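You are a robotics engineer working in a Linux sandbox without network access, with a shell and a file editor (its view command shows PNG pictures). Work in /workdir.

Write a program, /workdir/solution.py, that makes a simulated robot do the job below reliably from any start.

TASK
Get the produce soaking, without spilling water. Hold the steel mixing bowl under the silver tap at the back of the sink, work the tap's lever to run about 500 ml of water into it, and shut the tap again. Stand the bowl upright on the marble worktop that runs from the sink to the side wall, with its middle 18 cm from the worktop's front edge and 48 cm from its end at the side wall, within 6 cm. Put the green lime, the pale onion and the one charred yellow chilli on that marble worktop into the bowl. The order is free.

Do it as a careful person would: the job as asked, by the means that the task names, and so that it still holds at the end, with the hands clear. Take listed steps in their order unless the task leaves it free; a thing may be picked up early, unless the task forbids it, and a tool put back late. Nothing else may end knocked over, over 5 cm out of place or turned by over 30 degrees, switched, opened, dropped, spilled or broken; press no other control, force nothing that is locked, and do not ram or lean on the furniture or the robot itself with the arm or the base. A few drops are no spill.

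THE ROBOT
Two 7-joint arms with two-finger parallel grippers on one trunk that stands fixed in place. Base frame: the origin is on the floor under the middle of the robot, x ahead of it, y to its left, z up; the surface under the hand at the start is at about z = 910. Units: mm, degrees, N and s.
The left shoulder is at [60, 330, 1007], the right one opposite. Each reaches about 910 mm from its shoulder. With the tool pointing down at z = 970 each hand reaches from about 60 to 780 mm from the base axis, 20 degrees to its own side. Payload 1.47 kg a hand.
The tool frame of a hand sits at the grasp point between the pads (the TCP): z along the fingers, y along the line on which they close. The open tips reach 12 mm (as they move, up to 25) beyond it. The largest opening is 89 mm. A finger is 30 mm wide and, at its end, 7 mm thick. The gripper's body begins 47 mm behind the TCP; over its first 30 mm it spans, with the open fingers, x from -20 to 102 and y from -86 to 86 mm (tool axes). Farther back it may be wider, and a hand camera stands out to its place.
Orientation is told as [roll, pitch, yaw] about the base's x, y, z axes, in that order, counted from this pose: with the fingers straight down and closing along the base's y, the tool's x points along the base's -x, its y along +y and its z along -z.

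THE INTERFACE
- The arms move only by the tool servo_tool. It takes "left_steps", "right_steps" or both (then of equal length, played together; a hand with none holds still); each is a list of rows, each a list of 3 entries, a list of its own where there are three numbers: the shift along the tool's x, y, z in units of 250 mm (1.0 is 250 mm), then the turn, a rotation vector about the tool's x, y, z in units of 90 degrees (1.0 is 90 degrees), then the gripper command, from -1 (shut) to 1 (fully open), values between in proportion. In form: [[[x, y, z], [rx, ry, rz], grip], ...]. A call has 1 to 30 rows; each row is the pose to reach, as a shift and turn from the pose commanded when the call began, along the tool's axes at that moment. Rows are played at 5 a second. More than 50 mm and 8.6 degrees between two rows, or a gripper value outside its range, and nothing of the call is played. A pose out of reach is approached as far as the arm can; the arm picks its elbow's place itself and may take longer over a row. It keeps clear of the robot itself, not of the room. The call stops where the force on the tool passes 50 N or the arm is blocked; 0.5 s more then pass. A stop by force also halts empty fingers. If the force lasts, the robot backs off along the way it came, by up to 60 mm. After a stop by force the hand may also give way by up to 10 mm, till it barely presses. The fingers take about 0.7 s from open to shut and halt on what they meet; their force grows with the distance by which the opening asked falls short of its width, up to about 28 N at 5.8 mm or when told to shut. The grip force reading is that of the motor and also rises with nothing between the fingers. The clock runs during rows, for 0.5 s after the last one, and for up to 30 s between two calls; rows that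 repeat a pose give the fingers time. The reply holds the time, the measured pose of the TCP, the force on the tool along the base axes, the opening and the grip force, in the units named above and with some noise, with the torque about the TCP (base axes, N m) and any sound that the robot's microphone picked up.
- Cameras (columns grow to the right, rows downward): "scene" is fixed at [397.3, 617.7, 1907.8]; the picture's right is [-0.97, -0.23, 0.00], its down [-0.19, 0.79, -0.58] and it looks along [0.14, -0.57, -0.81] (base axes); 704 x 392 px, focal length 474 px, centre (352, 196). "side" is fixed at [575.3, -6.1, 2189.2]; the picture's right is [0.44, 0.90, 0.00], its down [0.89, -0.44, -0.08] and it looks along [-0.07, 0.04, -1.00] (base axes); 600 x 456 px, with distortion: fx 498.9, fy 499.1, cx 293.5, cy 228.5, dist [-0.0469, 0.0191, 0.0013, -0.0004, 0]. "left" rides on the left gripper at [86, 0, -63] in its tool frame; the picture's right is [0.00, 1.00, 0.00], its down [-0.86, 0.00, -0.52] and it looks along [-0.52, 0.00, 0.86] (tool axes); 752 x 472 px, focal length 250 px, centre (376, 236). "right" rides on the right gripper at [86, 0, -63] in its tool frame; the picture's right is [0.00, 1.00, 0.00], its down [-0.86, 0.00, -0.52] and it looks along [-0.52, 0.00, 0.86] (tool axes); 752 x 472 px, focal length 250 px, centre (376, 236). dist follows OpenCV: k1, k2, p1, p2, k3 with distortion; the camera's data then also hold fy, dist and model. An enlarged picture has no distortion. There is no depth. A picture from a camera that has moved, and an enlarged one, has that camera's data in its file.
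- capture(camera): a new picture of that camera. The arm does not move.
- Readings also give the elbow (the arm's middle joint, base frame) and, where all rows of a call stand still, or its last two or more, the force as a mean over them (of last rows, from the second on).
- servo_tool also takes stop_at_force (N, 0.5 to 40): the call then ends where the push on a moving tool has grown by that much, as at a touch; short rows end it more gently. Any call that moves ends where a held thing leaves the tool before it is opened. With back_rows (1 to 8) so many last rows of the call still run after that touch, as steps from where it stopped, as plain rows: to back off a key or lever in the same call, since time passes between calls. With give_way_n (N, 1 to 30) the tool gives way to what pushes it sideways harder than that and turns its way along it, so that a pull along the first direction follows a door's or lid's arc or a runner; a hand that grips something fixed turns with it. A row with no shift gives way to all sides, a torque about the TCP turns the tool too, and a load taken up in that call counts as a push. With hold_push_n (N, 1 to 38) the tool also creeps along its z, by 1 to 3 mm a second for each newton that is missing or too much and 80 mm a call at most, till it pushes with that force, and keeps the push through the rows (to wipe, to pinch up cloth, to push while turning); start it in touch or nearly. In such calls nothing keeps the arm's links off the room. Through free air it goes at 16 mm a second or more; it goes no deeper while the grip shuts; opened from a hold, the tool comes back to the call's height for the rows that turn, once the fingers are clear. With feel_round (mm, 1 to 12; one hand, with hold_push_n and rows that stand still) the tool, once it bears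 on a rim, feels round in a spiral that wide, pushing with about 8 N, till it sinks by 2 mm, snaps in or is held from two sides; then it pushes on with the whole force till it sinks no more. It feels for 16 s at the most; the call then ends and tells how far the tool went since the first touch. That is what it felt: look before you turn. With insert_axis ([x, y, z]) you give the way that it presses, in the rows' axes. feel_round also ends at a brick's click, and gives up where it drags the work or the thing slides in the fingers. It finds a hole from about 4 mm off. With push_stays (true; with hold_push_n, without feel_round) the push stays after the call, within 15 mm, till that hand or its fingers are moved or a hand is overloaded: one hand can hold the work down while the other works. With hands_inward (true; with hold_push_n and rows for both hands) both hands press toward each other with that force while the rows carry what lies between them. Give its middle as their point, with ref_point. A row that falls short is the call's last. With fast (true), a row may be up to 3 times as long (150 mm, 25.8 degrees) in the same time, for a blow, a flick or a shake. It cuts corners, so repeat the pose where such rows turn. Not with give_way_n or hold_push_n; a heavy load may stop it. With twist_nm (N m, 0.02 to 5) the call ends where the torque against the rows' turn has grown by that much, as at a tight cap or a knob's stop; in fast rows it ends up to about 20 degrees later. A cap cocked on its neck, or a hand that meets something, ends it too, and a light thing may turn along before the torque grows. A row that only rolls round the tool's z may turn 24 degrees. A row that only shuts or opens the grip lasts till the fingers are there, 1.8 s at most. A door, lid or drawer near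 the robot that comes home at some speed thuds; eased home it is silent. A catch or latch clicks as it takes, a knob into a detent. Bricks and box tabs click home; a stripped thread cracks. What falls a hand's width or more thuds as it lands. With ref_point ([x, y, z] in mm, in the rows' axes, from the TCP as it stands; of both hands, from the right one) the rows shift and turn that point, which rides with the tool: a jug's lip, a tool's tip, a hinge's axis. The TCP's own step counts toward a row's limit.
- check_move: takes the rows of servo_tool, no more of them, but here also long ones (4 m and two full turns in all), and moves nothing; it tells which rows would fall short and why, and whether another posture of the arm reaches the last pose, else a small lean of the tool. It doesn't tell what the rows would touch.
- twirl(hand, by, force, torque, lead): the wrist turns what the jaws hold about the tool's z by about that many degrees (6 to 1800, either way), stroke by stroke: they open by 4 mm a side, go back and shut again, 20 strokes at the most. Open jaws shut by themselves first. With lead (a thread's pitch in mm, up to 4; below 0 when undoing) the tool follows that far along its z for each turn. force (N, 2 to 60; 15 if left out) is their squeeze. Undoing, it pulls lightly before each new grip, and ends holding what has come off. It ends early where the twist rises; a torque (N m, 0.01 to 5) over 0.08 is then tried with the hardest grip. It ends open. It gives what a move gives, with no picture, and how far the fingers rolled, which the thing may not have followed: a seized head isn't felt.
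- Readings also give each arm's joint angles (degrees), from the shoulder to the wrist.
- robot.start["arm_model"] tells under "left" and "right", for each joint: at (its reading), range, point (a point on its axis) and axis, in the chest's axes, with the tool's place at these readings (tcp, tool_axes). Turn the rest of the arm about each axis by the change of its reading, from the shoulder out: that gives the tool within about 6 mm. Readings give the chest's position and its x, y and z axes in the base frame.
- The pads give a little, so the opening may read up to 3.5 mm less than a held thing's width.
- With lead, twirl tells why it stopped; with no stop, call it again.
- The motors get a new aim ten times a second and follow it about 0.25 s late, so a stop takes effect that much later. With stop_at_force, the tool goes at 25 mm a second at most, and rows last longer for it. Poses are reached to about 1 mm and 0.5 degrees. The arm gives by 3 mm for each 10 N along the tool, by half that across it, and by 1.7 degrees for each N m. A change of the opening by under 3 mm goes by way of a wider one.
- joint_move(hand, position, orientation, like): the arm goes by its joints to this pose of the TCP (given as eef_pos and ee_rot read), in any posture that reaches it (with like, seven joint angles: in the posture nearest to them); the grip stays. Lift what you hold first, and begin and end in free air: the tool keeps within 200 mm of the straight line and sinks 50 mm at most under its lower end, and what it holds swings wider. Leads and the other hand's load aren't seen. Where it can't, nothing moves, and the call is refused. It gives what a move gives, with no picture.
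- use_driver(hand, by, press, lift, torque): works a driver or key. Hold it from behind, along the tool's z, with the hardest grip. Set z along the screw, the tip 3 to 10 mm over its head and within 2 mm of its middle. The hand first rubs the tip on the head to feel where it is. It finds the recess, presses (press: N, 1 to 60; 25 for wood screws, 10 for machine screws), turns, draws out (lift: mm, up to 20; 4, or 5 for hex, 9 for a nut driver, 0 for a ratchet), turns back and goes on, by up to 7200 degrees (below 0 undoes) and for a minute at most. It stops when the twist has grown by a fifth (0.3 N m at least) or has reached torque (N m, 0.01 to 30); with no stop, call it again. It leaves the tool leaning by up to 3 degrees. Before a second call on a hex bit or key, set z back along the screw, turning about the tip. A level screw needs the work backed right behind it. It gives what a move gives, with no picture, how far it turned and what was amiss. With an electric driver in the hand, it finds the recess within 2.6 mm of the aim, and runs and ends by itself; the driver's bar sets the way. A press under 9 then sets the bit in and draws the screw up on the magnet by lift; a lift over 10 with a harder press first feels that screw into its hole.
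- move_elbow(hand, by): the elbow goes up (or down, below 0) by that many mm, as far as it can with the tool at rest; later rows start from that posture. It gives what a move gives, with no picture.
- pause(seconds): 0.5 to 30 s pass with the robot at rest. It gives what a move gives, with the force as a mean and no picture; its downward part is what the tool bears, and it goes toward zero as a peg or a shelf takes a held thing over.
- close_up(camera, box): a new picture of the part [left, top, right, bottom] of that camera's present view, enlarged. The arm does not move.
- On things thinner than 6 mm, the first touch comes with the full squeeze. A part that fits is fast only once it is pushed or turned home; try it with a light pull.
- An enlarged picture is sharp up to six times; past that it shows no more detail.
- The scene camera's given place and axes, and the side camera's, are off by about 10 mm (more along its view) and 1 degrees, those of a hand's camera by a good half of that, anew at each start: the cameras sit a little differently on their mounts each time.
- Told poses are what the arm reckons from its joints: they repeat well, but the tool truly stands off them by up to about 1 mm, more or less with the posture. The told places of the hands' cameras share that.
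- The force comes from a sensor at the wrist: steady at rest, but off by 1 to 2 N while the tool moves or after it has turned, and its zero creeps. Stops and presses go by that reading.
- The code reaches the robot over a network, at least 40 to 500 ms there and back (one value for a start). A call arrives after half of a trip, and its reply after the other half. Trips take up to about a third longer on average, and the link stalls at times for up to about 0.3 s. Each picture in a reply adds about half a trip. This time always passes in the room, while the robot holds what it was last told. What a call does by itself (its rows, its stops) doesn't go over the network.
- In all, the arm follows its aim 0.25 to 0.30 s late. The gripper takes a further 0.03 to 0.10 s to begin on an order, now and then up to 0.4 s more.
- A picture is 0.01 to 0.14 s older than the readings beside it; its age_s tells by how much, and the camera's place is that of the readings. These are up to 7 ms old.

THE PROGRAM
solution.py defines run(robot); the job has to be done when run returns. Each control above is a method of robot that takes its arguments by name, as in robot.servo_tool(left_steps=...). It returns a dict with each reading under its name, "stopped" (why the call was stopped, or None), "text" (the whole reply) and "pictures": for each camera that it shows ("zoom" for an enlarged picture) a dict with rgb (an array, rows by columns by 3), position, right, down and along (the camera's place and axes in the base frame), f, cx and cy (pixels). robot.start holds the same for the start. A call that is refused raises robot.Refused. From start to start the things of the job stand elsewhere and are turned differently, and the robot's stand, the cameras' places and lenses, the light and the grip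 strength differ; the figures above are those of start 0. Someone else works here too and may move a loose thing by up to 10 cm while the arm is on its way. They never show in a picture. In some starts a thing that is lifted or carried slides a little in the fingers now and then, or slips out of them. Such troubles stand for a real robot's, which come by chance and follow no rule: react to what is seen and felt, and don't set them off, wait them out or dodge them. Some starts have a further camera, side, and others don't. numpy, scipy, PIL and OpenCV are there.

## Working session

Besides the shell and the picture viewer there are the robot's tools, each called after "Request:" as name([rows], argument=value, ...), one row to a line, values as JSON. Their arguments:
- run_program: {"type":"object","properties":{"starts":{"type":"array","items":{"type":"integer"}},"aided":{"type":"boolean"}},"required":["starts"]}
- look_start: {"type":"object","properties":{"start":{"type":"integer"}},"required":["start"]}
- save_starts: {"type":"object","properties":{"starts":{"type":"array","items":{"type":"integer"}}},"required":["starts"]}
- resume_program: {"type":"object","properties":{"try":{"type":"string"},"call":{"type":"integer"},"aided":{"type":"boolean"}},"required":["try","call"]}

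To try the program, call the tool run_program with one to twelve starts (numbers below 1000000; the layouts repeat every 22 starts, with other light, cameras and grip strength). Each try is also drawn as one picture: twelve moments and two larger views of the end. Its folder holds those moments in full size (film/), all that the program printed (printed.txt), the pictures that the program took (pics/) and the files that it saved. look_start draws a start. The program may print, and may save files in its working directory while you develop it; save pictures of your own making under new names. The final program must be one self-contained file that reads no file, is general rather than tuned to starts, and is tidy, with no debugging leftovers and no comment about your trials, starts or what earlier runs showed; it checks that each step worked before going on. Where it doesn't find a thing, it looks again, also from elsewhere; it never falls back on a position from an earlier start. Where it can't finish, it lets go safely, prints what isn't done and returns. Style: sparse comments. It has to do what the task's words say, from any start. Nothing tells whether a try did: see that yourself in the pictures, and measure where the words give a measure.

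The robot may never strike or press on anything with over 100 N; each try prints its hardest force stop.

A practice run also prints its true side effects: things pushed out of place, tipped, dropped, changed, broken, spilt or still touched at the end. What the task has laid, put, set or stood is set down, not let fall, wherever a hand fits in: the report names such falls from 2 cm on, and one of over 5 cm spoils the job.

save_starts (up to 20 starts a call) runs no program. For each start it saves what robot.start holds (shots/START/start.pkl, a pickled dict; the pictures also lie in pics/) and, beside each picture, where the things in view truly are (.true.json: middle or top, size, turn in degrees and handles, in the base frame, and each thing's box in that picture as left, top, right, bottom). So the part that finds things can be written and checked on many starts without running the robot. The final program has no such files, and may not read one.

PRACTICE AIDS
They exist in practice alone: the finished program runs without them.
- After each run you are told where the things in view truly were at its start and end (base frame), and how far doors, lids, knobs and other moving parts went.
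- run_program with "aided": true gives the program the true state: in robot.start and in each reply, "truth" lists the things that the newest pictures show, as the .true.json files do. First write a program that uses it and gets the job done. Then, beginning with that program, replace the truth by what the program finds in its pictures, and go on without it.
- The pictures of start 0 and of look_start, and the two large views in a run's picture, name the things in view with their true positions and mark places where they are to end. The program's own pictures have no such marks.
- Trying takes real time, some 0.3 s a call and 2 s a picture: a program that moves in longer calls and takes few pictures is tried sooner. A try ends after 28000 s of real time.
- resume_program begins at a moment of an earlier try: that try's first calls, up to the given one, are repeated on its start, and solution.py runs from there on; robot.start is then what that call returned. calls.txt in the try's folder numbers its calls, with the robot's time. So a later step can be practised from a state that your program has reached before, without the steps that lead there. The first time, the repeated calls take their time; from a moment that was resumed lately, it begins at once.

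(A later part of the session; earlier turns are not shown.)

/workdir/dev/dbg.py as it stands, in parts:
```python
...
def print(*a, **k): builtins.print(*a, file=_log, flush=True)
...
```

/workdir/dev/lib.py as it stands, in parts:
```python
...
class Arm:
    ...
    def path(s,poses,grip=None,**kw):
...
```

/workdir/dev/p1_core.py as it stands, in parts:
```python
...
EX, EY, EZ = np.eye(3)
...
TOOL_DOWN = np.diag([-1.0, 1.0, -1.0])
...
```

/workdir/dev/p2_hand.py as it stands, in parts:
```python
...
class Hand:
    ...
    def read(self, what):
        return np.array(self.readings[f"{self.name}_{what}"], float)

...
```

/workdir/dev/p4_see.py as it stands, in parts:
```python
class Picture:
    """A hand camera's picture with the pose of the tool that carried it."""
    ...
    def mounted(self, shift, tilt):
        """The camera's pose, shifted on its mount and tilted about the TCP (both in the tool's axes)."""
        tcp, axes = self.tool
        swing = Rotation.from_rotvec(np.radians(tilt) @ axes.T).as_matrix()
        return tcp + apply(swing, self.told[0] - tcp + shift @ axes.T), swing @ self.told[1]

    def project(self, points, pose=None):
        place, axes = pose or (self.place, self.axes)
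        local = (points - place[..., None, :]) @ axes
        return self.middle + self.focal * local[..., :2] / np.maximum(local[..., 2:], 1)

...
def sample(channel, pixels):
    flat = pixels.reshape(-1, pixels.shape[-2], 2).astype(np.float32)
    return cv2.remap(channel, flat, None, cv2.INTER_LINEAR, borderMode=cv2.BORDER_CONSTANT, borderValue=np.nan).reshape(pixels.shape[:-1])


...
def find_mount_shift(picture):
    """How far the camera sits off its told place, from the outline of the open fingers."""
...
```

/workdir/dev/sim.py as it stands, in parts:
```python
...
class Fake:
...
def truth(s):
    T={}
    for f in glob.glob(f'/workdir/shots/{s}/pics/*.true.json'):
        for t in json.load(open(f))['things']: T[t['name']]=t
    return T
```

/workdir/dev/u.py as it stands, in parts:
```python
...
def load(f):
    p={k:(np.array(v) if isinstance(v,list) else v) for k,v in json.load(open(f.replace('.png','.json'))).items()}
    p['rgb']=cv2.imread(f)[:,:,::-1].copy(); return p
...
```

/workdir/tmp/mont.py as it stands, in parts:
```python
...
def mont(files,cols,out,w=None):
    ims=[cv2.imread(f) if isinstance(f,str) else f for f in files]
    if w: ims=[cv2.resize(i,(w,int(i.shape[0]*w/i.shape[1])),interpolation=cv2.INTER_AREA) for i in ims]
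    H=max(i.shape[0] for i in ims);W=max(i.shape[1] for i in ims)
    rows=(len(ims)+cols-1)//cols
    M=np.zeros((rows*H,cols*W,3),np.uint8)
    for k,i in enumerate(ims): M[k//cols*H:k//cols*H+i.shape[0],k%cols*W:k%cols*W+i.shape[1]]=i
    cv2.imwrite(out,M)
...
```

```bash
cd /workdir && cat dev/p5_job.py
```

```text
WANTED_ML = 500.0
GOAL = np.array([188.0, 480.0])
VIEWS = [((110, 330, 1380), (200, 330, TOP)), ((300, 230, 1400), (400, 230, TOP)),
         ((300, 520, 1340), (400, 500, TOP)), ((40, 170, 1280), (120, 150, TOP)),
         ((380, 330, 1290), (500, 250, TOP))]


class Job:
    def __init__(self, robot):
        readings = dict(robot.start)
        self.robot = robot
        self.left, self.right = Hand(robot, "left", readings), Hand(robot, "right", readings)
        self.left_eye, self.eye = Eye(robot, self.left), Eye(robot, self.right)
        self.rng = np.random.default_rng(0)
        self.room = None
        self.water = 0.0
        self.tap_running = False
        self.holding = None
        self.inside = {}

    def planner(self, hand):
        return Planner(hand, self.room, (self.left if hand is self.right else self.right).balls())

    def travel(self, hand, q, carried=None):
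        carried = hand_balls(hand.opening) if carried is None else carried
        planner = self.planner(hand)
        for attempt in range(5):
            staging = planner.staging(q, carried, self.rng)
            if all(hand.swing(stop) for stop in planner.route(staging, carried, self.rng, direct=attempt == 0)):
                break
        else:
            raise Failed(f"the {hand.name} arm finds no way")
        if staging is not q:
            expect_clear(hand.move(*hand.pose_at(q)))

    def look_from(self, place, target):
        q = plan_view(self.planner(self.right), place, target, hand_balls(self.right.opening), self.rng)
        self.travel(self.right, q)
        return self.eye.look()

    def survey(self):
        """Find the bowl and whatever lies on the worktop, from as many places as it takes."""
        room, bowl, produce = self.room, None, {}
        for count, (place, target) in enumerate(VIEWS):
            picture = self.look_from(room.corner + place, room.corner + target)
            if bowl is None:
                bowl = find_bowl(picture, room)
                room.bowl = room.bowl if bowl is None else bowl
            if room.roll is None:
                room.roll = find_roll(picture, room)
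            for name in HALF_SIZES.keys() - produce.keys():
                piece = find_piece(self.eye, picture, room, name)
                if piece:
                    produce[name] = piece
                    self.inside.pop(name, None)
            if bowl is not None and len(produce) + len(self.inside) == 3 and (room.roll is not None and (self.robot.n > 22 or count >= 4)):  # DEBUG
                break
        room.produce = produce
        if bowl is None:
            raise Failed("the bowl isn't to be seen")

    def take_bowl(self, before, heading):
        hand = self.right
        hand.grip(RIM_OPENING)
        self.travel(hand, before)
        for distance in (RIM_BACK_OFF, 76):
            seen = find_bowl(self.eye.look(), self.room)
            if seen is None or norm(seen - self.room.bowl) > 15:
                raise Failed("the bowl isn't where it was")
            self.room.bowl = seen
            pose = held_bowl(at_height(seen, RIM), heading)
            expect_clear(hand.move(*back_off(pose, 76), speed=100))
        hand.move(*pose, stop_at_force=6)
        if norm(hand.pose[0] - pose[0]) > 6:
            raise Failed("the fingers met the bowl too early")
        self.holding = "bowl"
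        if not 4 < hand.grip(0) < 22:
            raise Failed("the bowl's wall isn't between the fingers")
        expect_clear(hand.move(*held_bowl(at_height(seen, RIM + 28), heading, CARRY_TILT), speed=40))
        self.room.bowl = None

    def bowl_load(self):
        if self.right.opening < 4:
            raise Failed("the bowl left the hand")
        return bowl_in_hand(hanging=self.right.opening > 21)

    def carry_bowl(self, goal):
        hand = self.right
        for extra in (0, 12, 24):
            carried = self.bowl_load() + [0, 0, 0, extra]
            if not hand.play(low_path(self.room, hand.target, goal, carried), stop_at_force=10):
                return
            self.bowl_load()
            hand.shift(10 * unit(hand.read("contact_force") + [0, 0, 3.3 + self.water / 102]), speed=30)
        raise Failed("the bowl is held up on its way")

    def free_spot(self):
        """The place nearest the goal where the bowl stands clear of the produce."""
        goal = self.room.corner[:2] + GOAL
        spots = goal + np.mgrid[-90:200:6, -250:50:6].reshape(2, -1).T
        cost = norm(spots - goal)
        for piece in self.room.produce.values():
            near = bowl_radius(RIM - TOP - 2 * piece.height) + piece.length + 15
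            cost += 20 * np.maximum(near - norm(spots - piece.centre[:2]), 0)
        return spots[np.argmin(cost)]

    def stand_bowl(self):
        hand, spot = self.right, self.free_spot()
        heading = plan_set_down(self.planner(hand), spot, self.bowl_load())
        self.carry_bowl(held_bowl(at_height(spot, RIM), heading, CARRY_TILT))
        weight = 3.3 + self.water / 102
        hand.move(*held_bowl(at_height(spot, RIM - 3), heading, 2.0), speed=25, stop_at_force=weight)
        self.room.bowl = spot
        self.release(RIM_OPENING, RIM_BACK_OFF)

    def release(self, opening, distance):
        hand = self.right
        hand.grip(hand.opening + 3, hand.opening + 8, hand.opening + 15, opening)
        self.holding = None
        expect_clear(hand.move(*back_off(hand.target, distance), stop_at_force=6))

    def move_bowl(self):
        self.take_bowl(*plan_take(self.planner(self.right), self.free_spot(), self.rng))
        self.stand_bowl()

    def fetch_water(self):
        hub = self.room.corner + LEVER_HUB
        sink_only = Room(self.room.corner)
        at_lever = plan_lever(Planner(self.left, sink_only, None), hub, self.rng)
        left_balls = self.left.kin.balls(at_lever, hand_balls(20)).reshape(-1, 4)
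        before, heading, under = plan_fill(self.planner(self.right), left_balls, self.rng)
        self.take_bowl(before, heading)
        self.carry_bowl(under)
        expect_clear(self.right.move(*under, stop_at_force=10))
        self.left.grip(LEVER_OPENING)
        try:
            self.travel(self.left, at_lever[0])
            self.work_tap(hub)
        finally:
            self.travel(self.left, PARKED)
        self.stand_bowl()

    def work_tap(self, hub):
        hand, start = self.left, self.left.target
        hub = find_lever(self.left_eye, hub)
        pose = (hub + PIN_HELD_AT * LEVER_WAY - PIN_AHEAD * start[1][:, 2], start[1])
        try:
            expect_clear(hand.move(*back_off(pose, LEVER_BACK_OFF), speed=60))
            expect_clear(hand.move(*pose, stop_at_force=6))
            if not 4 < hand.grip(0) < 20:
                raise Failed("the lever isn't between the fingers")
            dry = self.weigh(2)[1] - self.water
            try:
                self.pour(pose, hub, dry)
            finally:
                self.shut_tap(pose, hub, dry)
        finally:
            hand.grip(LEVER_OPENING)
            hand.move(*back_off(pose, LEVER_BACK_OFF), speed=60)

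    def weigh(self, seconds):
        """The time and the load on the right hand, in ml of water."""
        force = self.right.rest(seconds)[2]
        return self.right.readings["time"] - seconds / 2, -force * 102

    def pour(self, pose, hub, dry):
        self.tap_running = True
        for angle in (12.0, 15.0, 18.0, 21.0, 24.0):
            expect_clear(self.left.move(*lever_pose(pose, hub, angle), speed=30))
            log = [self.weigh(0.8), self.weigh(0.8), self.weigh(0.8)]
            flow = np.polyfit(*np.transpose(log), 1)[0]
            if flow > 14:
                break
        closing = log[-1][0] - log[-2][0] - 0.8 + 0.3
        while np.polyfit(*np.transpose(log[-4:]), 1)[0] > 7:
            self.bowl_load()
            flow, offset = np.polyfit(*np.transpose(log[-8:]), 1)
            to_go = (WANTED_ML + dry - offset) / flow - self.right.readings["time"] - closing
            if to_go < (closing + 0.2) / 2:
                return
            log.append(self.weigh(0.8 if to_go > 2 * closing + 1 else max(to_go - closing + 0.3, 0.5)))
        raise Failed("no water reaches the bowl")

    def shut_tap(self, pose, hub, dry):
        for past in (5.5, 8.0, 11.0):
            self.left.move(*lever_pose(pose, hub, -past), speed=50)
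            first, second = self.weigh(2)[1], self.weigh(2)[1]
            self.water = max(second - dry, 0)
            if second - first < 8:
                self.tap_running = False
                break
        print("WATER", self.water)  # DEBUG
        self.left.move(*lever_pose(pose, hub, 3.5 - past), speed=30)

    def put_in(self, name):
        piece = self.room.produce.pop(name)
        self.lower_into_bowl(piece, self.pick(piece))

    def pick(self, piece):
        """Take a piece up; returns its balls in the tool's axes."""
        hand = self.right
        hand.grip(wide_enough(piece))
        for _ in range(4):
            above, axes = plan_pick(self.planner(hand), piece, self.rng)
            self.travel(hand, above)
            planned, piece = piece, self.find_again(piece)
            if not piece.differs(planned):
                break
        else:
            raise Failed(f"the {piece.name} doesn't stay in place")
        pose = grasp_pose(piece, axes)
        expect_clear(hand.move(*between(pose, hover_pose(pose), [0.7])[0], speed=100))
        planned, piece = piece, self.find_again(piece)
        if piece.differs(planned):
            raise Failed(f"the {piece.name} was moved")
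        pose = grasp_pose(piece, axes)
        hand.move(*pose, stop_at_force=5)
        if norm(hand.pose[0] - pose[0]) > 6:
            raise Failed(f"the fingers met something above the {piece.name}")
        self.eye.look()  # DEBUG
        if not 2 * piece.width - 18 < hand.grip(0) < 2 * piece.width + 13:
            raise Failed(f"the {piece.name} isn't between the fingers")
        self.holding = piece.name
        expect_clear(hand.shift(12 * EZ, speed=50))
        expect_clear(hand.move(*hover_pose(pose), speed=100))
        return in_tool(piece.balls(), pose)

    def find_again(self, piece):
        picture = self.eye.look()
        seen = find_piece(self.eye, picture, self.room, piece.name)
        if not seen:
            raise Failed(f"the {piece.name} isn't where it was")
        return seen

    def lower_into_bowl(self, piece, held):
        hand, room = self.right, self.room
        inside = np.vstack([NOTHING, *self.inside.values()])
        for _ in range(4):
            above, spot, axes = plan_drop(self.planner(hand), piece, held, inside, self.rng)
            self.travel(hand, above, with_hand(hand.opening, held))
            planned, seen = room.bowl, find_bowl(self.eye.look(), room)
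            if seen is not None:
                room.bowl = seen
                if norm(seen - planned) < 20:
                    break
        else:
            raise Failed("the bowl isn't under the hand")
        pose = drop_pose(room.bowl, spot, held, axes)
        expect_clear(hand.move(pose[0] + 90 * EZ, axes, speed=100))
        for push in (3, 7):
            if hand.pose[0][2] > pose[0][2] + 8:
                hand.move(pose[0] - 4 * EZ, stop_at_force=push)
        hand.grip(min(hand.opening + 14, 88.8))
        self.holding = None
        self.inside[piece.name] = in_base(held, pose) - [*room.bowl, 0, 0]
        expect_clear(hand.move(*over_bowl(pose), speed=80))
        self.eye.look()  # DEBUG

    def next_step(self):
        room = self.room
        off_goal = norm(room.bowl - room.corner[:2] - GOAL)
        if self.water < 0.88 * WANTED_ML:
            return self.fetch_water
        if room.produce:
            name = min(room.produce, key=lambda name: norm(room.produce[name].centre - self.right.kin.shoulder))
            return lambda: self.put_in(name)
        if off_goal > 40:
            return self.move_bowl

    def let_go(self):
        hand = self.right
        hand.target = hand.pose
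        if hand.opening < 4:
            self.holding = None
        if self.holding:
            hand.shift(-200 * EZ, stop_at_force=4)
        hand.grip(max(hand.opening + 14, 50))
        self.holding = None
        if hand.pose[0][2] < RIM + 40:
            hand.move(*back_off(hand.target, 85), speed=60)

    def work(self):
        self.room = Room(find_corner([self.left_eye.first, self.eye.first]))
        self.travel(self.left, PARKED)
        for _ in range(12):
            try:
                self.survey()
                step = self.next_step()
                if not step:
                    return
                step()
            except Failed as trouble:
                print("TROUBLE", trouble)
                self.let_go()


def run(robot):
    robot = Spy(robot)  # DEBUG
    Job(robot).work()
```

```bash
cd /workdir && cat dev/p4_truth.py dev/p4_see.py dev/ds.py dev/dbg.py dev/mkt.sh dev/ed.py lg.sh
```

```text
import json
NAMES={'lime':'lime','onion':'onion','chilli':'roasted chilli'}
SPY=[]
class Eye:
    def __init__(s, robot, hand): s.robot=robot; s.hand=hand; s.first=None; SPY.append(robot)
    def look(s):
        r=s.robot.capture(camera=s.hand.name); return {t['name']:t for t in r['truth']}
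def find_corner(p): return np.array(SPY[0].truth['sink unit worktop']['top'][:2])-[315,300]
def find_bowl(p,room): return np.array(p['steel mixing bowl']['centre'][:2]) if 'steel mixing bowl' in p else None
def find_roll(p,room): return np.array(p['kitchen roll']['centre'][:2]) if 'kitchen roll' in p else (room.corner[:2]+[530,95] if SPY[0].n>9 else None)
def find_piece(eye,p,room,name):
    t=p.get(NAMES[name])
    if t and norm(t['centre'][:2]-room.bowl)>90: return Piece(name,t['centre'],t['yaw'] if name=='chilli' else None)
def find_lever(eye,hub): eye.look(); return hub


class Picture:
    """A hand camera's picture with the pose of the tool that carried it."""

    def __init__(self, shot, tool, opening):
        self.tool, self.opening = tool, opening
        self.told = (np.array(shot["position"], float), np.column_stack([shot[k] for k in ("right", "down", "along")]))
        self.place, self.axes = self.told
        self.focal, self.middle = shot["f"], np.array([shot["cx"], shot["cy"]]) - 0.5
        self.rgb = np.asarray(shot["rgb"], np.float32)
        self.light = np.log(cv2.GaussianBlur(self.rgb.mean(2), (0, 0), 0.8) + 12)

    def mounted(self, shift, tilt):
        """The camera's pose, shifted on its mount and tilted about the TCP (both in the tool's axes)."""
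        tcp, axes = self.tool
        swing = Rotation.from_rotvec(np.radians(tilt) @ axes.T).as_matrix()
        return tcp + apply(swing, self.told[0] - tcp + shift @ axes.T), swing @ self.told[1]

    def project(self, points, pose=None):
        place, axes = pose or (self.place, self.axes)
        local = (points - place[..., None, :]) @ axes
        return self.middle + self.focal * local[..., :2] / np.maximum(local[..., 2:], 1)

    def cast(self, pixels, z):
        """Where the pixels' rays meet the level z."""
        rays = (np.asarray(pixels) - self.middle) / self.focal @ self.axes[:, :2].T + self.axes[:, 2]
        return self.place + rays * (z - self.place[2]) / np.minimum(rays[..., 2:], -1e-3)


def sample(channel, pixels):
    flat = pixels.reshape(-1, pixels.shape[-2], 2).astype(np.float32)
    return cv2.remap(channel, flat, None, cv2.INTER_LINEAR, borderMode=cv2.BORDER_CONSTANT, borderValue=np.nan).reshape(pixels.shape[:-1])


def steps(picture, channel, inner, outer, span, pose=None):
    """How much a channel rises across edges, each marked by a point just inside and one just outside."""
    a, b = picture.project(inner, pose), picture.project(outer, pose)
    middle, across = (a + b) / 2, span * unit(b - a + 1e-9)
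    return np.nan_to_num(sample(channel, middle + across) - sample(channel, middle - across))


def climb(score, start, spread, rounds=8, count=400):
    """Maximise a function of batches of vectors by narrowing a cloud of guesses."""
    rng = np.random.default_rng(0)
    best = np.asarray(start, float) + rng.normal(size=(count, len(start))) * spread
    for _ in range(rounds):
        guesses = rng.multivariate_normal(best.mean(0), 1.5 * np.cov(best.T), count)
        guesses[:10] = best[:10]
        scores = score(guesses)
        best = guesses[top(scores, count // 10)]
    return best[0], scores.max()


def edge_points(edges):
    """Pairs of points along straight edges, given as (end, end, way to the lighter side, count)."""
    points = np.vstack([np.linspace(a, b, count) for a, b, _, count in edges])
    ways = np.vstack([np.tile(way, (count, 1)) for _, _, way, count in edges])
    return points - 0.1 * ways, points + 0.1 * ways


def find_mount_shift(picture):
    """How far the camera sits off its told place, from the outline of the open fingers."""
    near, far, tip = picture.opening / 2, picture.opening / 2 + 6.6, tip_reach(picture.opening)
    edges = []
    for side in (-1, 1):
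        edges += [((-15, side * near, tip - 32), (-15, side * near, tip - 4), -side * EY, 14),
                  ((-11, side * near, tip), (11, side * near, tip), -side * EY, 14),
                  ((15, side * (near + 2), tip), (15, side * (far - 2), tip), EZ, 6),
                  ((15, side * far, tip - 16), (15, side * far, tip - 3), side * EY, 12)]
    edges, shift = edge_points(edges), np.zeros(3)
    for span, spread in ((9, 6), (4, 2), (1.5, 0.7)):
        shift, fit = climb(lambda shifts: np.tanh(steps(picture, picture.light, *on_tool(edges, picture.tool), span, picture.mounted(shifts, np.zeros(3)))).mean(1), shift, spread)
    return shift, fit


def on_tool(points, pose):
    return np.asarray(points) @ pose[1].T + pose[0]
exec(open('/workdir/dev/sim.py').read())
exec(open('/workdir/dev/p4_see.py').read())
import sys,os
sys.path.insert(0,'/workdir/tmp'); from mont import mont
np.set_printoptions(precision=1,suppress=True,linewidth=200)
def tool(rd,h): return np.array(rd[h+'_eef_pos'],float), Rotation.from_euler('xyz',rd[h+'_ee_rot'],degrees=True).as_matrix()@TOOL_DOWN
def startpic(n,h):
    st=Fake(n).start; return Picture(st['pictures'][h],tool(st,h),st[h+'_opening'])
def runpic(f):
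    d,b=f.split('/pics/'); h=b[4:-4]; shot=json.load(open(f[:-4]+'.json')); shot['rgb']=cv2.imread(f)[:,:,::-1]
    rd=json.load(open(f'{d}/t{b[:3]}.json')); p=Picture(shot,tool(rd,h),rd[h+'_opening']); p.T={t['name']:t for t in rd['truth'] or []}; p.file=f; return p
def bgr(p): return np.ascontiguousarray(p.rgb[:,:,::-1]).astype(np.uint8)
def dots(im,uv,c=(0,255,0),s=1,o=(0,0)):
    for u in np.reshape(uv,(-1,2)):
        if np.abs(u).max()<5000: cv2.circle(im,tuple(np.round((u-o+.5)*s-.5).astype(int).tolist()),1,c,-1)
    return im


import json
np.set_printoptions(precision=1, suppress=True, linewidth=220)
import builtins
_log = open('log.txt', 'w')
def print(*a, **k): builtins.print(*a, file=_log, flush=True)
class Spy:
    def __init__(s, robot):
        s._r = robot; s.start = robot.start; s.Refused = robot.Refused; s.n = 0; s.truth = {}; s.rd = dict(robot.start)
        s._t(robot.start)
    def _t(s, r):
        for t in r.get('truth') or []:
            o = s.truth.get(t['name'])
            if o and 'centre' in t and (norm(np.array(o['centre']) - t['centre']) > 2.5 or o.get('now') != t.get('now')):
                print('   TRUTH', s.n, t['name'], t['centre'], 'tilt', t.get('tilt'), 'now', t.get('now'))
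            s.truth[t['name']] = t
        if r.get('pictures'):
            json.dump(dict(truth=r.get('truth'), **{k: s.rd[k] for k in s.rd if k.endswith(('eef_pos', 'ee_rot', 'opening'))}), open('t%03d.json' % s.n, 'w'))
    def __getattr__(s, k):
        f = getattr(s._r, k)
        def g(**kw):
            s.n += 1
            try: r = f(**kw)
            except s._r.Refused as e:
                print(' #%d %s REFUSED %s' % (s.n, k, e)); raise
            s.rd.update(r)
            hs = [h for h in ('left', 'right') if h + '_steps' in kw or kw.get('hand') == h or (k == 'pause' and h == 'right')]
            if 'time' in r:
                for n in hs:
                    ex = [l[:150] for l in r['text'].split('\n') if not l.startswith(('left_', 'right_', 'chest', 'time', 'stops so far', 'hardest')) and 'joints allow' not in l]
                    print(' #%d %s %s t%s' % (s.n, k[:5], n[0], r['time']), 'p', np.round(r[n + '_eef_pos']).astype(int), 'F', r.get(n + '_mean force', r[n + '_contact_force']), 'T', r[n + '_wrist_torque'], 'o', r[n + '_opening'], r[n + '_finger_force'],
                          'q', np.round(r[n + '_joint angles']).astype(int), *(['dq', int(np.abs(np.array(r[n + '_joint angles']) - kw['like']).max())] if 'like' in kw else []), *ex)
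            else: print(' #%d %s %s' % (s.n, k, kw.get('camera')))
            s._t(r)
            return r
        return g
cd /workdir/dev; cat p1_core.py p2_hand.py p3_plan.py p4_truth.py dbg.py p5_job.py > ../solution.py
def sub(f,*pairs):
    s=open(f).read()
    for a,b in pairs:
        assert a in s,a
        s=s.replace(a,b)
    open(f,'w').write(s)
# usage: lg.sh rundir from to
awk -v a=$2 -v b=$3 '/^ #/{n=substr($1,2)+0} n>=a&&n<=b' /workdir/runs/$1/log.txt | sed -e 's/  */ /g' -e 's/the force on the tool changed by.*/FORCE/' -e 's/now None//' -e 's/\.0,/,/g' -e 's/steel mixing //' | grep -v "tap lever" | cut -c1-${4:-200}
```

```bash
cd /workdir && cat dev/sim.py tmp/mont.py; ls runs/016_start17 runs/016_start17/pics | head -100; python3 -c "
import json
for t in json.load(open('shots/0/pics/000_scene.true.json')) if 0 else []: print(t)
"; ls shots/0 shots/0/pics; nproc
```

```text
import pickle,time,json,glob
for f in ('p1_core.py','p2_hand.py','p3_plan.py'): exec(open('/workdir/dev/'+f).read())
np.set_printoptions(precision=0,suppress=True,linewidth=200)
class Fake:
    def __init__(s,n): s.start=pickle.load(open(f'/workdir/shots/{n}/start.pkl','rb'))
def truth(s):
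    T={}
    for f in glob.glob(f'/workdir/shots/{s}/pics/*.true.json'):
        for t in json.load(open(f))['things']: T[t['name']]=t
    return T
import sys,cv2,numpy as np
def mont(files,cols,out,w=None):
    ims=[cv2.imread(f) if isinstance(f,str) else f for f in files]
    if w: ims=[cv2.resize(i,(w,int(i.shape[0]*w/i.shape[1])),interpolation=cv2.INTER_AREA) for i in ims]
    H=max(i.shape[0] for i in ims);W=max(i.shape[1] for i in ims)
    rows=(len(ims)+cols-1)//cols
    M=np.zeros((rows*H,cols*W,3),np.uint8)
    for k,i in enumerate(ims): M[k//cols*H:k//cols*H+i.shape[0],k%cols*W:k%cols*W+i.shape[1]]=i
    cv2.imwrite(out,M)
if __name__=='__main__':
    mont(sys.argv[4:],int(sys.argv[2]),sys.argv[1],int(sys.argv[3]) or None)
runs/016_start17:
calls.txt
film
film.png
log.txt
pics
printed.txt
solution.py
t000.json
t006.json
t008.json
t010.json
t013.json
t015.json
t018.json
t020.json
t030.json
t064.json
t067.json
t069.json
t071.json
t077.json
t082.json
t085.json
t088.json
t090.json
t092.json
t098.json
t103.json
t106.json
t109.json
t111.json
t113.json
t119.json
t124.json
t127.json

runs/016_start17/pics:
000_left.json
000_left.png
000_right.json
000_right.png
000_scene.json
000_scene.png
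000_side.json
000_side.png
008_right.json
008_right.png
010_right.json
010_right.png
013_right.json
013_right.png
016_right.json
016_right.png
019_right.json
019_right.png
023_right.json
023_right.png
026_right.json
026_right.png
039_left.json
039_left.png
083_right.json
083_right.png
087_right.json
087_right.png
089_right.json
089_right.png
091_right.json
091_right.png
098_right.json
098_right.png
104_right.json
104_right.png
107_right.json
107_right.png
111_right.json
111_right.png
113_right.json
113_right.png
115_right.json
115_right.png
122_right.json
122_right.png
128_right.json
128_right.png
132_right.json
132_right.png
135_right.json
135_right.png
137_right.json
137_right.png
140_right.json
140_right.png
146_right.json
146_right.png
152_right.json
152_right.png
155_right.json
155_right.png
shots/0:
pics
start.pkl

shots/0/pics:
000_left.json
000_left.png
000_left.true.json
000_right.json
000_right.png
000_right.true.json
000_scene.json
000_scene.png
000_scene.true.json
000_side.json
000_side.png
000_side.true.json
2
```

View /workdir/start0/pics/000_scene.png

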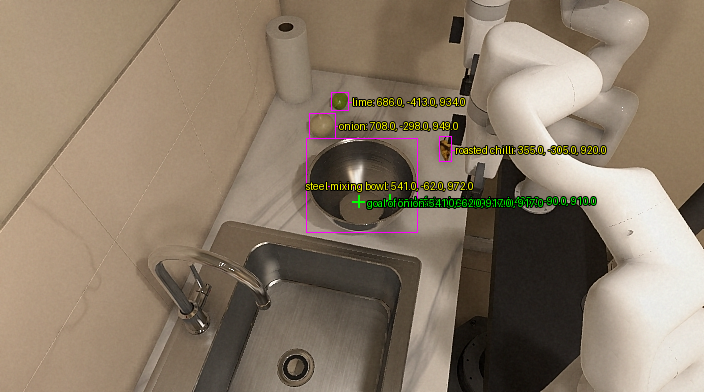

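```bash
cd /workdir && head -20 runs/016_start17/calls.txt; cat > dev/ds.py <<'E'
exec(open('/workdir/dev/sim.py').read())
exec(open('/workdir/dev/p4_see.py').read())
import sys,os
sys.path.insert(0,'/workdir/tmp'); from mont import mont
np.set_printoptions(precision=1,suppress=True,linewidth=200)
NAMES={'lime':'lime','onion':'onion','chilli':'roasted chilli'}
def tool(rd,h): return np.array(rd[h+'_eef_pos'],float), Rotation.from_euler('xyz',rd[h+'_ee_rot'],degrees=True).as_matrix()@TOOL_DOWN
def startpic(n,h):
    st=Fake(n).start; return Picture(st['pictures'][h],tool(st,h),st[h+'_opening'])
def runfiles(d):
    fs=[f for f in sorted(glob.glob(d+'/pics/*.png')) if not os.path.basename(f).startswith('000')]
    ts=sorted(glob.glob(d+'/t[0-9]*.json'))
    assert len(fs)==len(ts)-1,(d,len(fs),len(ts))
    return [(d+'/pics/000_left.png',ts[0]),(d+'/pics/000_right.png',ts[0])]+list(zip(fs,ts[1:]))
def runpic(f,t=None):
    d,b=f.split('/pics/'); h=b[4:-4]; shot=json.load(open(f[:-4]+'.json')); shot['rgb']=cv2.imread(f)[:,:,::-1]
    rd=json.load(open(t or dict(runfiles(d))[f])); p=Picture(shot,tool(rd,h),rd[h+'_opening']); p.T={t['name']:t for t in rd['truth'] or []}; p.file=f; p.hand=h; return p
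def true_corner(n): return np.array(truth(n%22)['sink unit worktop']['top'][:2])-[315,300]
RUNS=[d for d in sorted(glob.glob('/workdir/runs/01[2456]_*'))]
def bgr(p): return np.ascontiguousarray(p.rgb[:,:,::-1]).astype(np.uint8)
def dots(im,uv,c=(0,255,0),s=1,o=(0,0),r=1):
    for u in np.reshape(uv,(-1,2)):
        if np.abs(u).max()<5000: cv2.circle(im,tuple(np.round((u-o+.5)*s-.5).astype(int).tolist()),r,c,-1)
    return im
def label(im,t): cv2.putText(im,str(t),(4,16),0,0.55,(0,0,255),2); return im
E
cat > tmp/a.py <<'E'
exec(open('/workdir/dev/ds.py').read())
for d in RUNS:
    n=int(d.split('start')[1])
    T=truth(n)
    print(d,len(runfiles(d)),np.array(T['sink unit worktop']['top'][:2])-[315,300],true_corner(n))
mont([label(bgr(startpic(n,h)),n) for n in (0,3,7,19) for h in ('left','right')],2,'tmp/m.png')
E
python3 tmp/a.py
```

```text
1 3.8 s joint_move
2 5.1 s servo_tool
3 8.7 s joint_move
4 10.9 s joint_move
5 12.1 s servo_tool
6 12.3 s capture
7 15.0 s joint_move
8 15.2 s capture
9 16.9 s joint_move
10 17.2 s capture
11 20.5 s joint_move
12 21.8 s servo_tool
13 22.1 s capture
14 25.4 s joint_move
15 25.6 s capture
16 30.8 s servo_tool
17 34.8 s joint_move
18 35.0 s capture
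19 36.1 s servo_tool
20 36.4 s capture
/workdir/runs/012_start0 34 [ 270. -570.] [ 270. -570.]
/workdir/runs/014_start1 29 [ 370. -620.] [ 370. -620.]
/workdir/runs/014_start13 29 [ 370. -620.] [ 370. -620.]
/workdir/runs/014_start14 29 [ 320. -570.] [ 320. -570.]
/workdir/runs/014_start9 29 [ 370. -520.] [ 370. -520.]
/workdir/runs/015_start10 29 [ 320. -569.] [ 320. -569.]
/workdir/runs/015_start11 29 [ 320. -570.] [ 320. -570.]
/workdir/runs/015_start12 29 [ 320. -520.] [ 320. -520.]
/workdir/runs/015_start15 31 [ 220. -569.] [ 220. -569.]
/workdir/runs/015_start16 29 [ 320. -520.] [ 320. -520.]
/workdir/runs/015_start2 34 [ 370. -620.] [ 370. -620.]
/workdir/runs/015_start3 34 [ 320. -570.] [ 320. -570.]
/workdir/runs/015_start4 29 [ 320. -569.] [ 320. -569.]
/workdir/runs/015_start5 33 [ 320. -619.] [ 320. -619.]
/workdir/runs/015_start6 34 [ 320. -570.] [ 320. -570.]
/workdir/runs/015_start7 29 [ 320. -619.] [ 320. -619.]
/workdir/runs/015_start8 29 [ 320. -620.] [ 320. -620.]
/workdir/runs/016_start17 29 [ 370. -570.] [ 370. -570.]
/workdir/runs/016_start18 29 [ 320. -619.] [ 320. -619.]
/workdir/runs/016_start19 54 [ 370. -570.] [ 370. -570.]
/workdir/runs/016_start20 29 [ 370. -570.] [ 370. -570.]
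/workdir/runs/016_start21 29 [ 270. -520.] [ 270. -520.]
/workdir/runs/016_start22 29 [ 270. -569.] [ 270. -570.]
/workdir/runs/016_start27 32 [ 320. -620.] [ 320. -619.]
/workdir/runs/016_start37 29 [ 220. -569.] [ 220. -569.]
```

View /workdir/tmp/m.png

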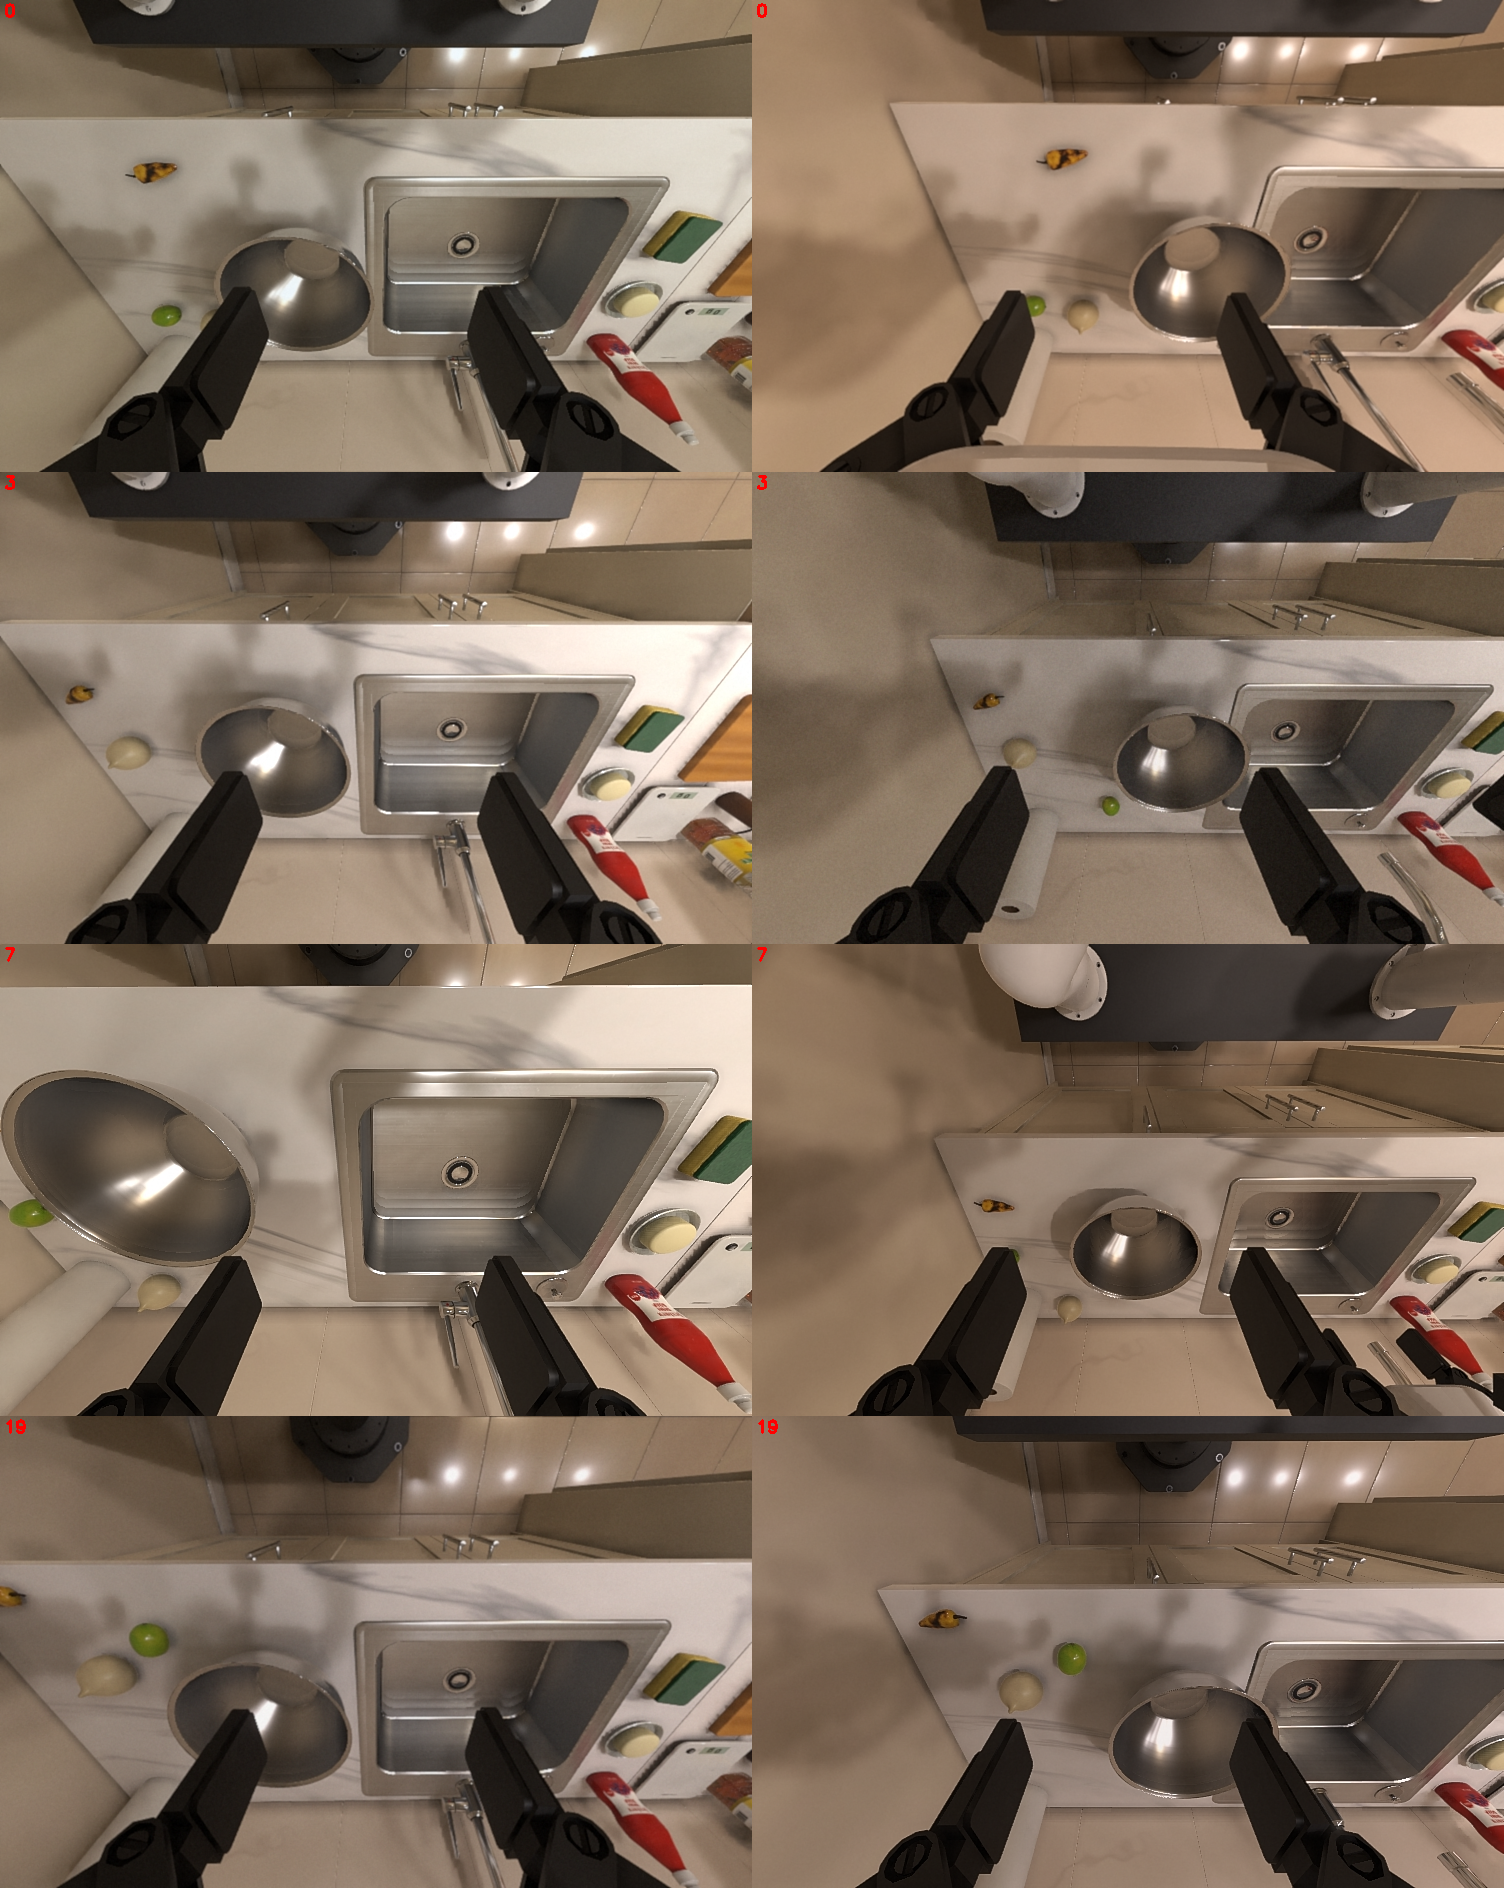

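```bash
cd /workdir && cat > tmp/a.py <<'E'
exec(open('/workdir/dev/ds.py').read())
import pickle
SH={}
ims=[]
for n in range(40):
    for h in ('left','right'):
        p=startpic(n,h); SH[n,h]=find_mount_shift(p)[0]
pickle.dump(SH,open('tmp/shifts.pkl','wb'))
for n in (0,3,7,19):
    for h in ('left','right'):
        p=startpic(n,h); p.place,p.axes=p.mounted(SH[n,h],np.zeros(3))
        g=np.stack([*np.mgrid[-40:660:2.,-60:1300:2.],np.full((350,680),910.)],-1)+[*true_corner(n),0]
        im=cv2.remap(bgr(p),p.project(g).astype(np.float32),None,cv2.INTER_CUBIC)
        for x in (0,95,132,498,605,615):
            for y in (0,618,657,1115,1158): cv2.circle(im,((y+60)//2,(x+40)//2),1,(0,0,255),-1)
        ims.append(im)
mont(ims,2,'tmp/m.png')
E
python3 tmp/a.py
```

```text
(no output)
```

View /workdir/tmp/m.png

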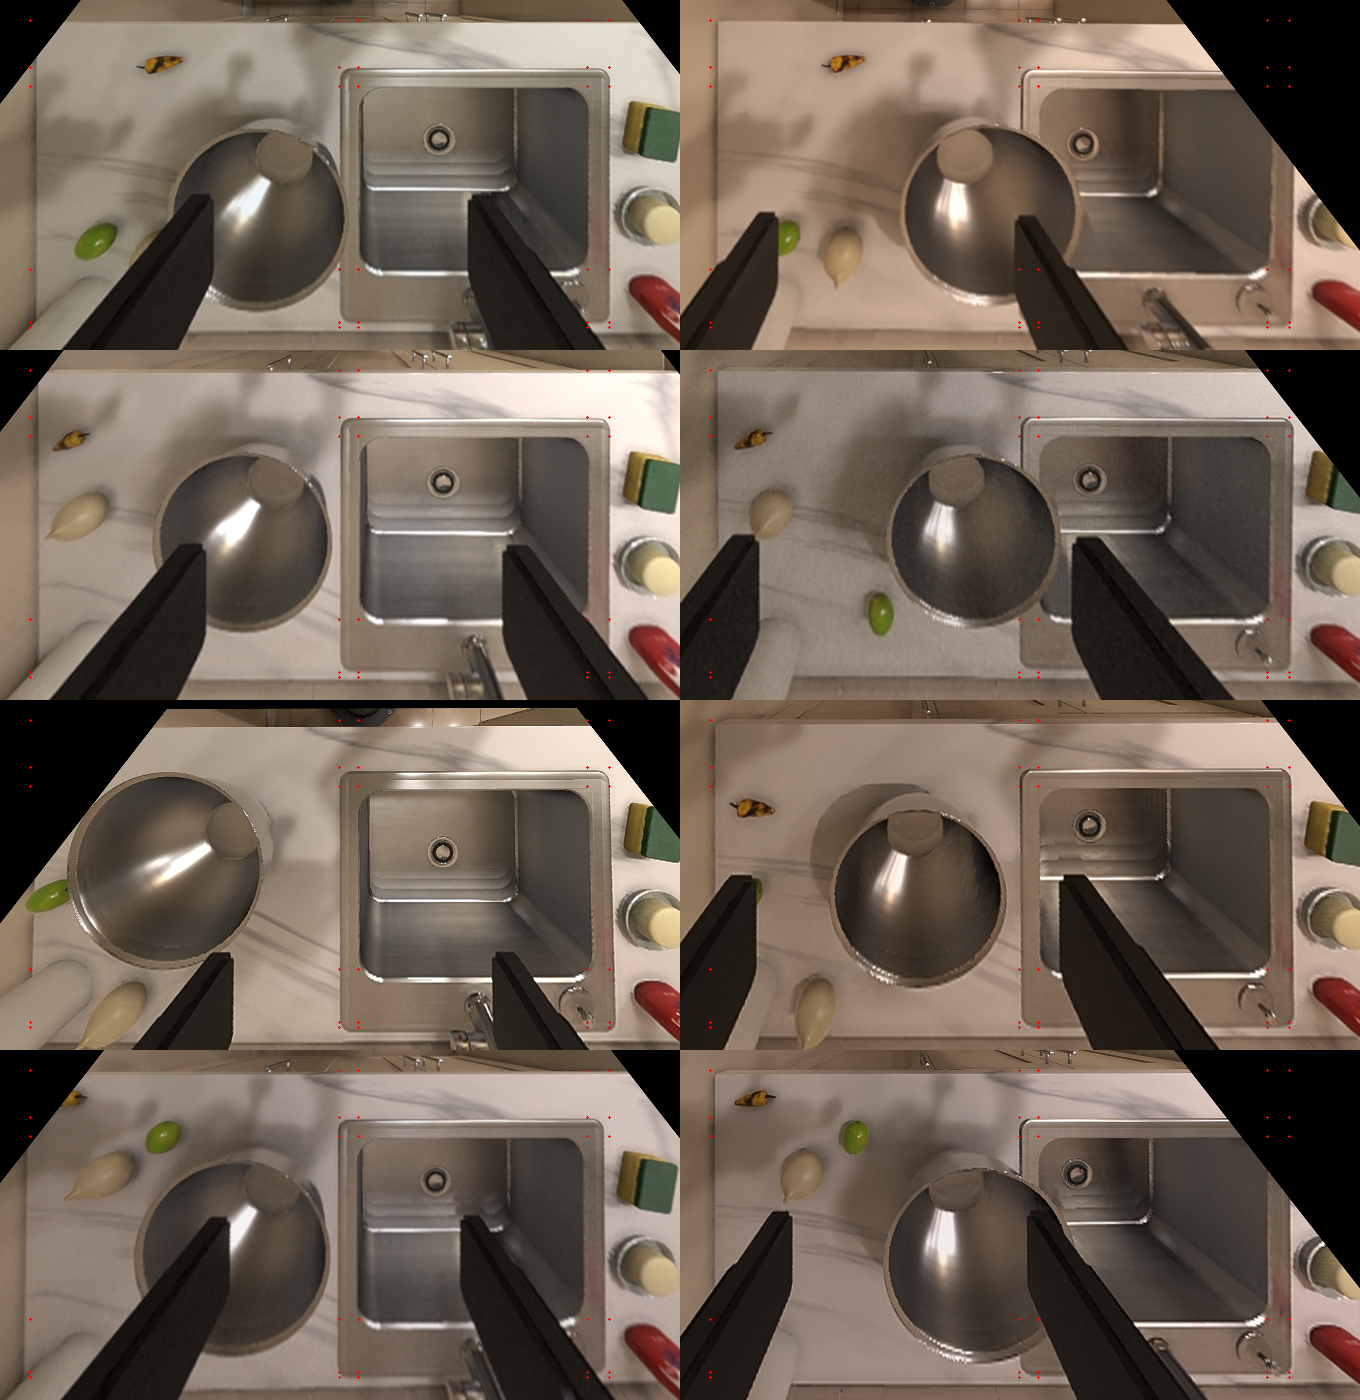

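```bash
cd /workdir && cat > tmp/a.py <<'E'
exec(open('/workdir/dev/ds.py').read())
import pickle
SH=pickle.load(open('tmp/shifts.pkl','rb'))
P=[]
for h in ('left','right'):
    for n in range(40):
        p=startpic(n,h); p.place,p.axes=p.mounted(SH[n,h],np.zeros(3)); p.c=np.array([*np.array(truth(n)['sink unit worktop']['top'][:2])-[315,300],0]); P.append(p)
E=[('front',(0,50),(0,1100),EX),('side',(20,0),(400,0),EY),('back',(615,200),(615,600),EX),('rimF',(95,660),(95,1100),EX),('rimR',(130,618),(580,618),EY),('rimL',(130,1158),(580,1158),EY),('basF',(132,700),(132,1070),EX),('basR',(170,657),(460,657),EY),('basL',(170,1115),(460,1115),EY),('basB',(498,700),(498,1070),EX)]
ims=[]
for name,a,b,w in E:
    rows=[]
    for p in P:
        pts=np.linspace([*a,910],[*b,910],60)[None]+np.arange(-35,35.1,.5)[:,None,None]*w+p.c
        v=sample(p.light,p.project(pts)); v=v-np.nanmean(v,0); rows.append(np.nan_to_num(np.nanmedian(v,1)))
    rows=np.array(rows); g=rows[:,4:]-rows[:,:-4]; x=np.arange(-35,35.1,.5)[2:-2]
    for s,k in (('L',slice(0,40)),('R',slice(40,80))): print(name,s,'rise',np.percentile(x[g[k].argmax(1)],[16,50,84]),round(np.median(g[k].max(1)),3),'fall',np.percentile(x[g[k].argmin(1)],[16,50,84]),round(np.median(g[k].min(1)),3))
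    im=cv2.resize(np.clip(128+rows*300,0,255).astype(np.uint8),None,fx=2,fy=4,interpolation=0); im=cv2.cvtColor(im,cv2.COLOR_GRAY2BGR); im[::3,140]=(0,0,255); ims.append(label(im,name))
# drain
d=[]
for p in P:
    g=np.stack([*np.mgrid[245:385:.5,818:958:.5],np.full((280,280),735.)],-1)+p.c
    d.append(cv2.remap(bgr(p),p.project(g).astype(np.float32),None,cv2.INTER_CUBIC))
ims+= [np.median(d[:40],0).astype(np.uint8),np.median(d[40:],0).astype(np.uint8),d[0],d[7],d[43]]
mont(ims,5,'tmp/m.png')
E
python3 tmp/a.py 2>&1 | grep -v -i warn
```

```text
  v=sample(p.light,p.project(pts)); v=v-np.nanmean(v,0); rows.append(np.nan_to_num(np.nanmedian(v,1)))
  v=sample(p.light,p.project(pts)); v=v-np.nanmean(v,0); rows.append(np.nan_to_num(np.nanmedian(v,1)))
front L rise [1.7 5.  8.5] 0.153 fall [-31.8 -19.8  10.4] -0.037
front R rise [1.7 4.5 7. ] 0.125 fall [-28.5 -19.    5.2] -0.024
side L rise [ 4.6 13.8 19.5] 0.088 fall [-6.1  2.8  9. ] -0.03
side R rise [ 7.   9.5 14.4] 0.096 fall [-2.   2.5  6.4] -0.04
back L rise [ 3.6 26.8 31.9] 0.017 fall [-1.8  7.  18.9] -0.068
back R rise [11.1 25.  32.9] 0.014 fall [-2.8  9.  16.8] -0.063
rimF L rise [0.1 3.2 6.5] 0.161 fall [ 5.   7.8 10.3] -0.164
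rimF R rise [0.5 2.5 6.5] 0.113 fall [ 6.   8.  12.3] -0.172
rimR L rise [ 5.1  8.8 12.4] 0.043 fall [-0.9  0.5  3. ] -0.149
rimR R rise [-11.9   8.   25.3] 0.02 fall [-4.9  1.2 24.5] -0.094
rimL L rise [-8.3  0.   4. ] 0.18 fall [-2.9 27.5 33.4] -0.043
rimL R rise [-7.6  2.2  6.8] 0.153 fall [ 9.6 27.5 32.5] -0.048
basF L rise [-34.  -31.8 -22.1] 0.124 fall [-31. -28.   3.] -0.192
basF R rise [-33.4 -24.2 -18. ] 0.052 fall [-29.4   0.5   3.9] -0.19
basR L rise [ 7.2 16.  21.9] 0.131 fall [-2.1  0.5  2.5] -0.207
basR R rise [-31.4  20.2  30.4] 0.069 fall [-32.3 -16.8   2. ] -0.055
basL L rise [-1.4  2.8 26.8] 0.16 fall [13.5 27.5 33.9] -0.025
basL R rise [-2.8  3.5 22.4] 0.12 fall [ 0.6 11.2 17.6] -0.031
basB L rise [-6.   1.5  9. ] 0.185 fall [ 8.5 12.5 21.5] -0.119
basB R rise [-3.5  1.2  7.3] 0.177 fall [ 6.7 14.5 18. ] -0.105
```

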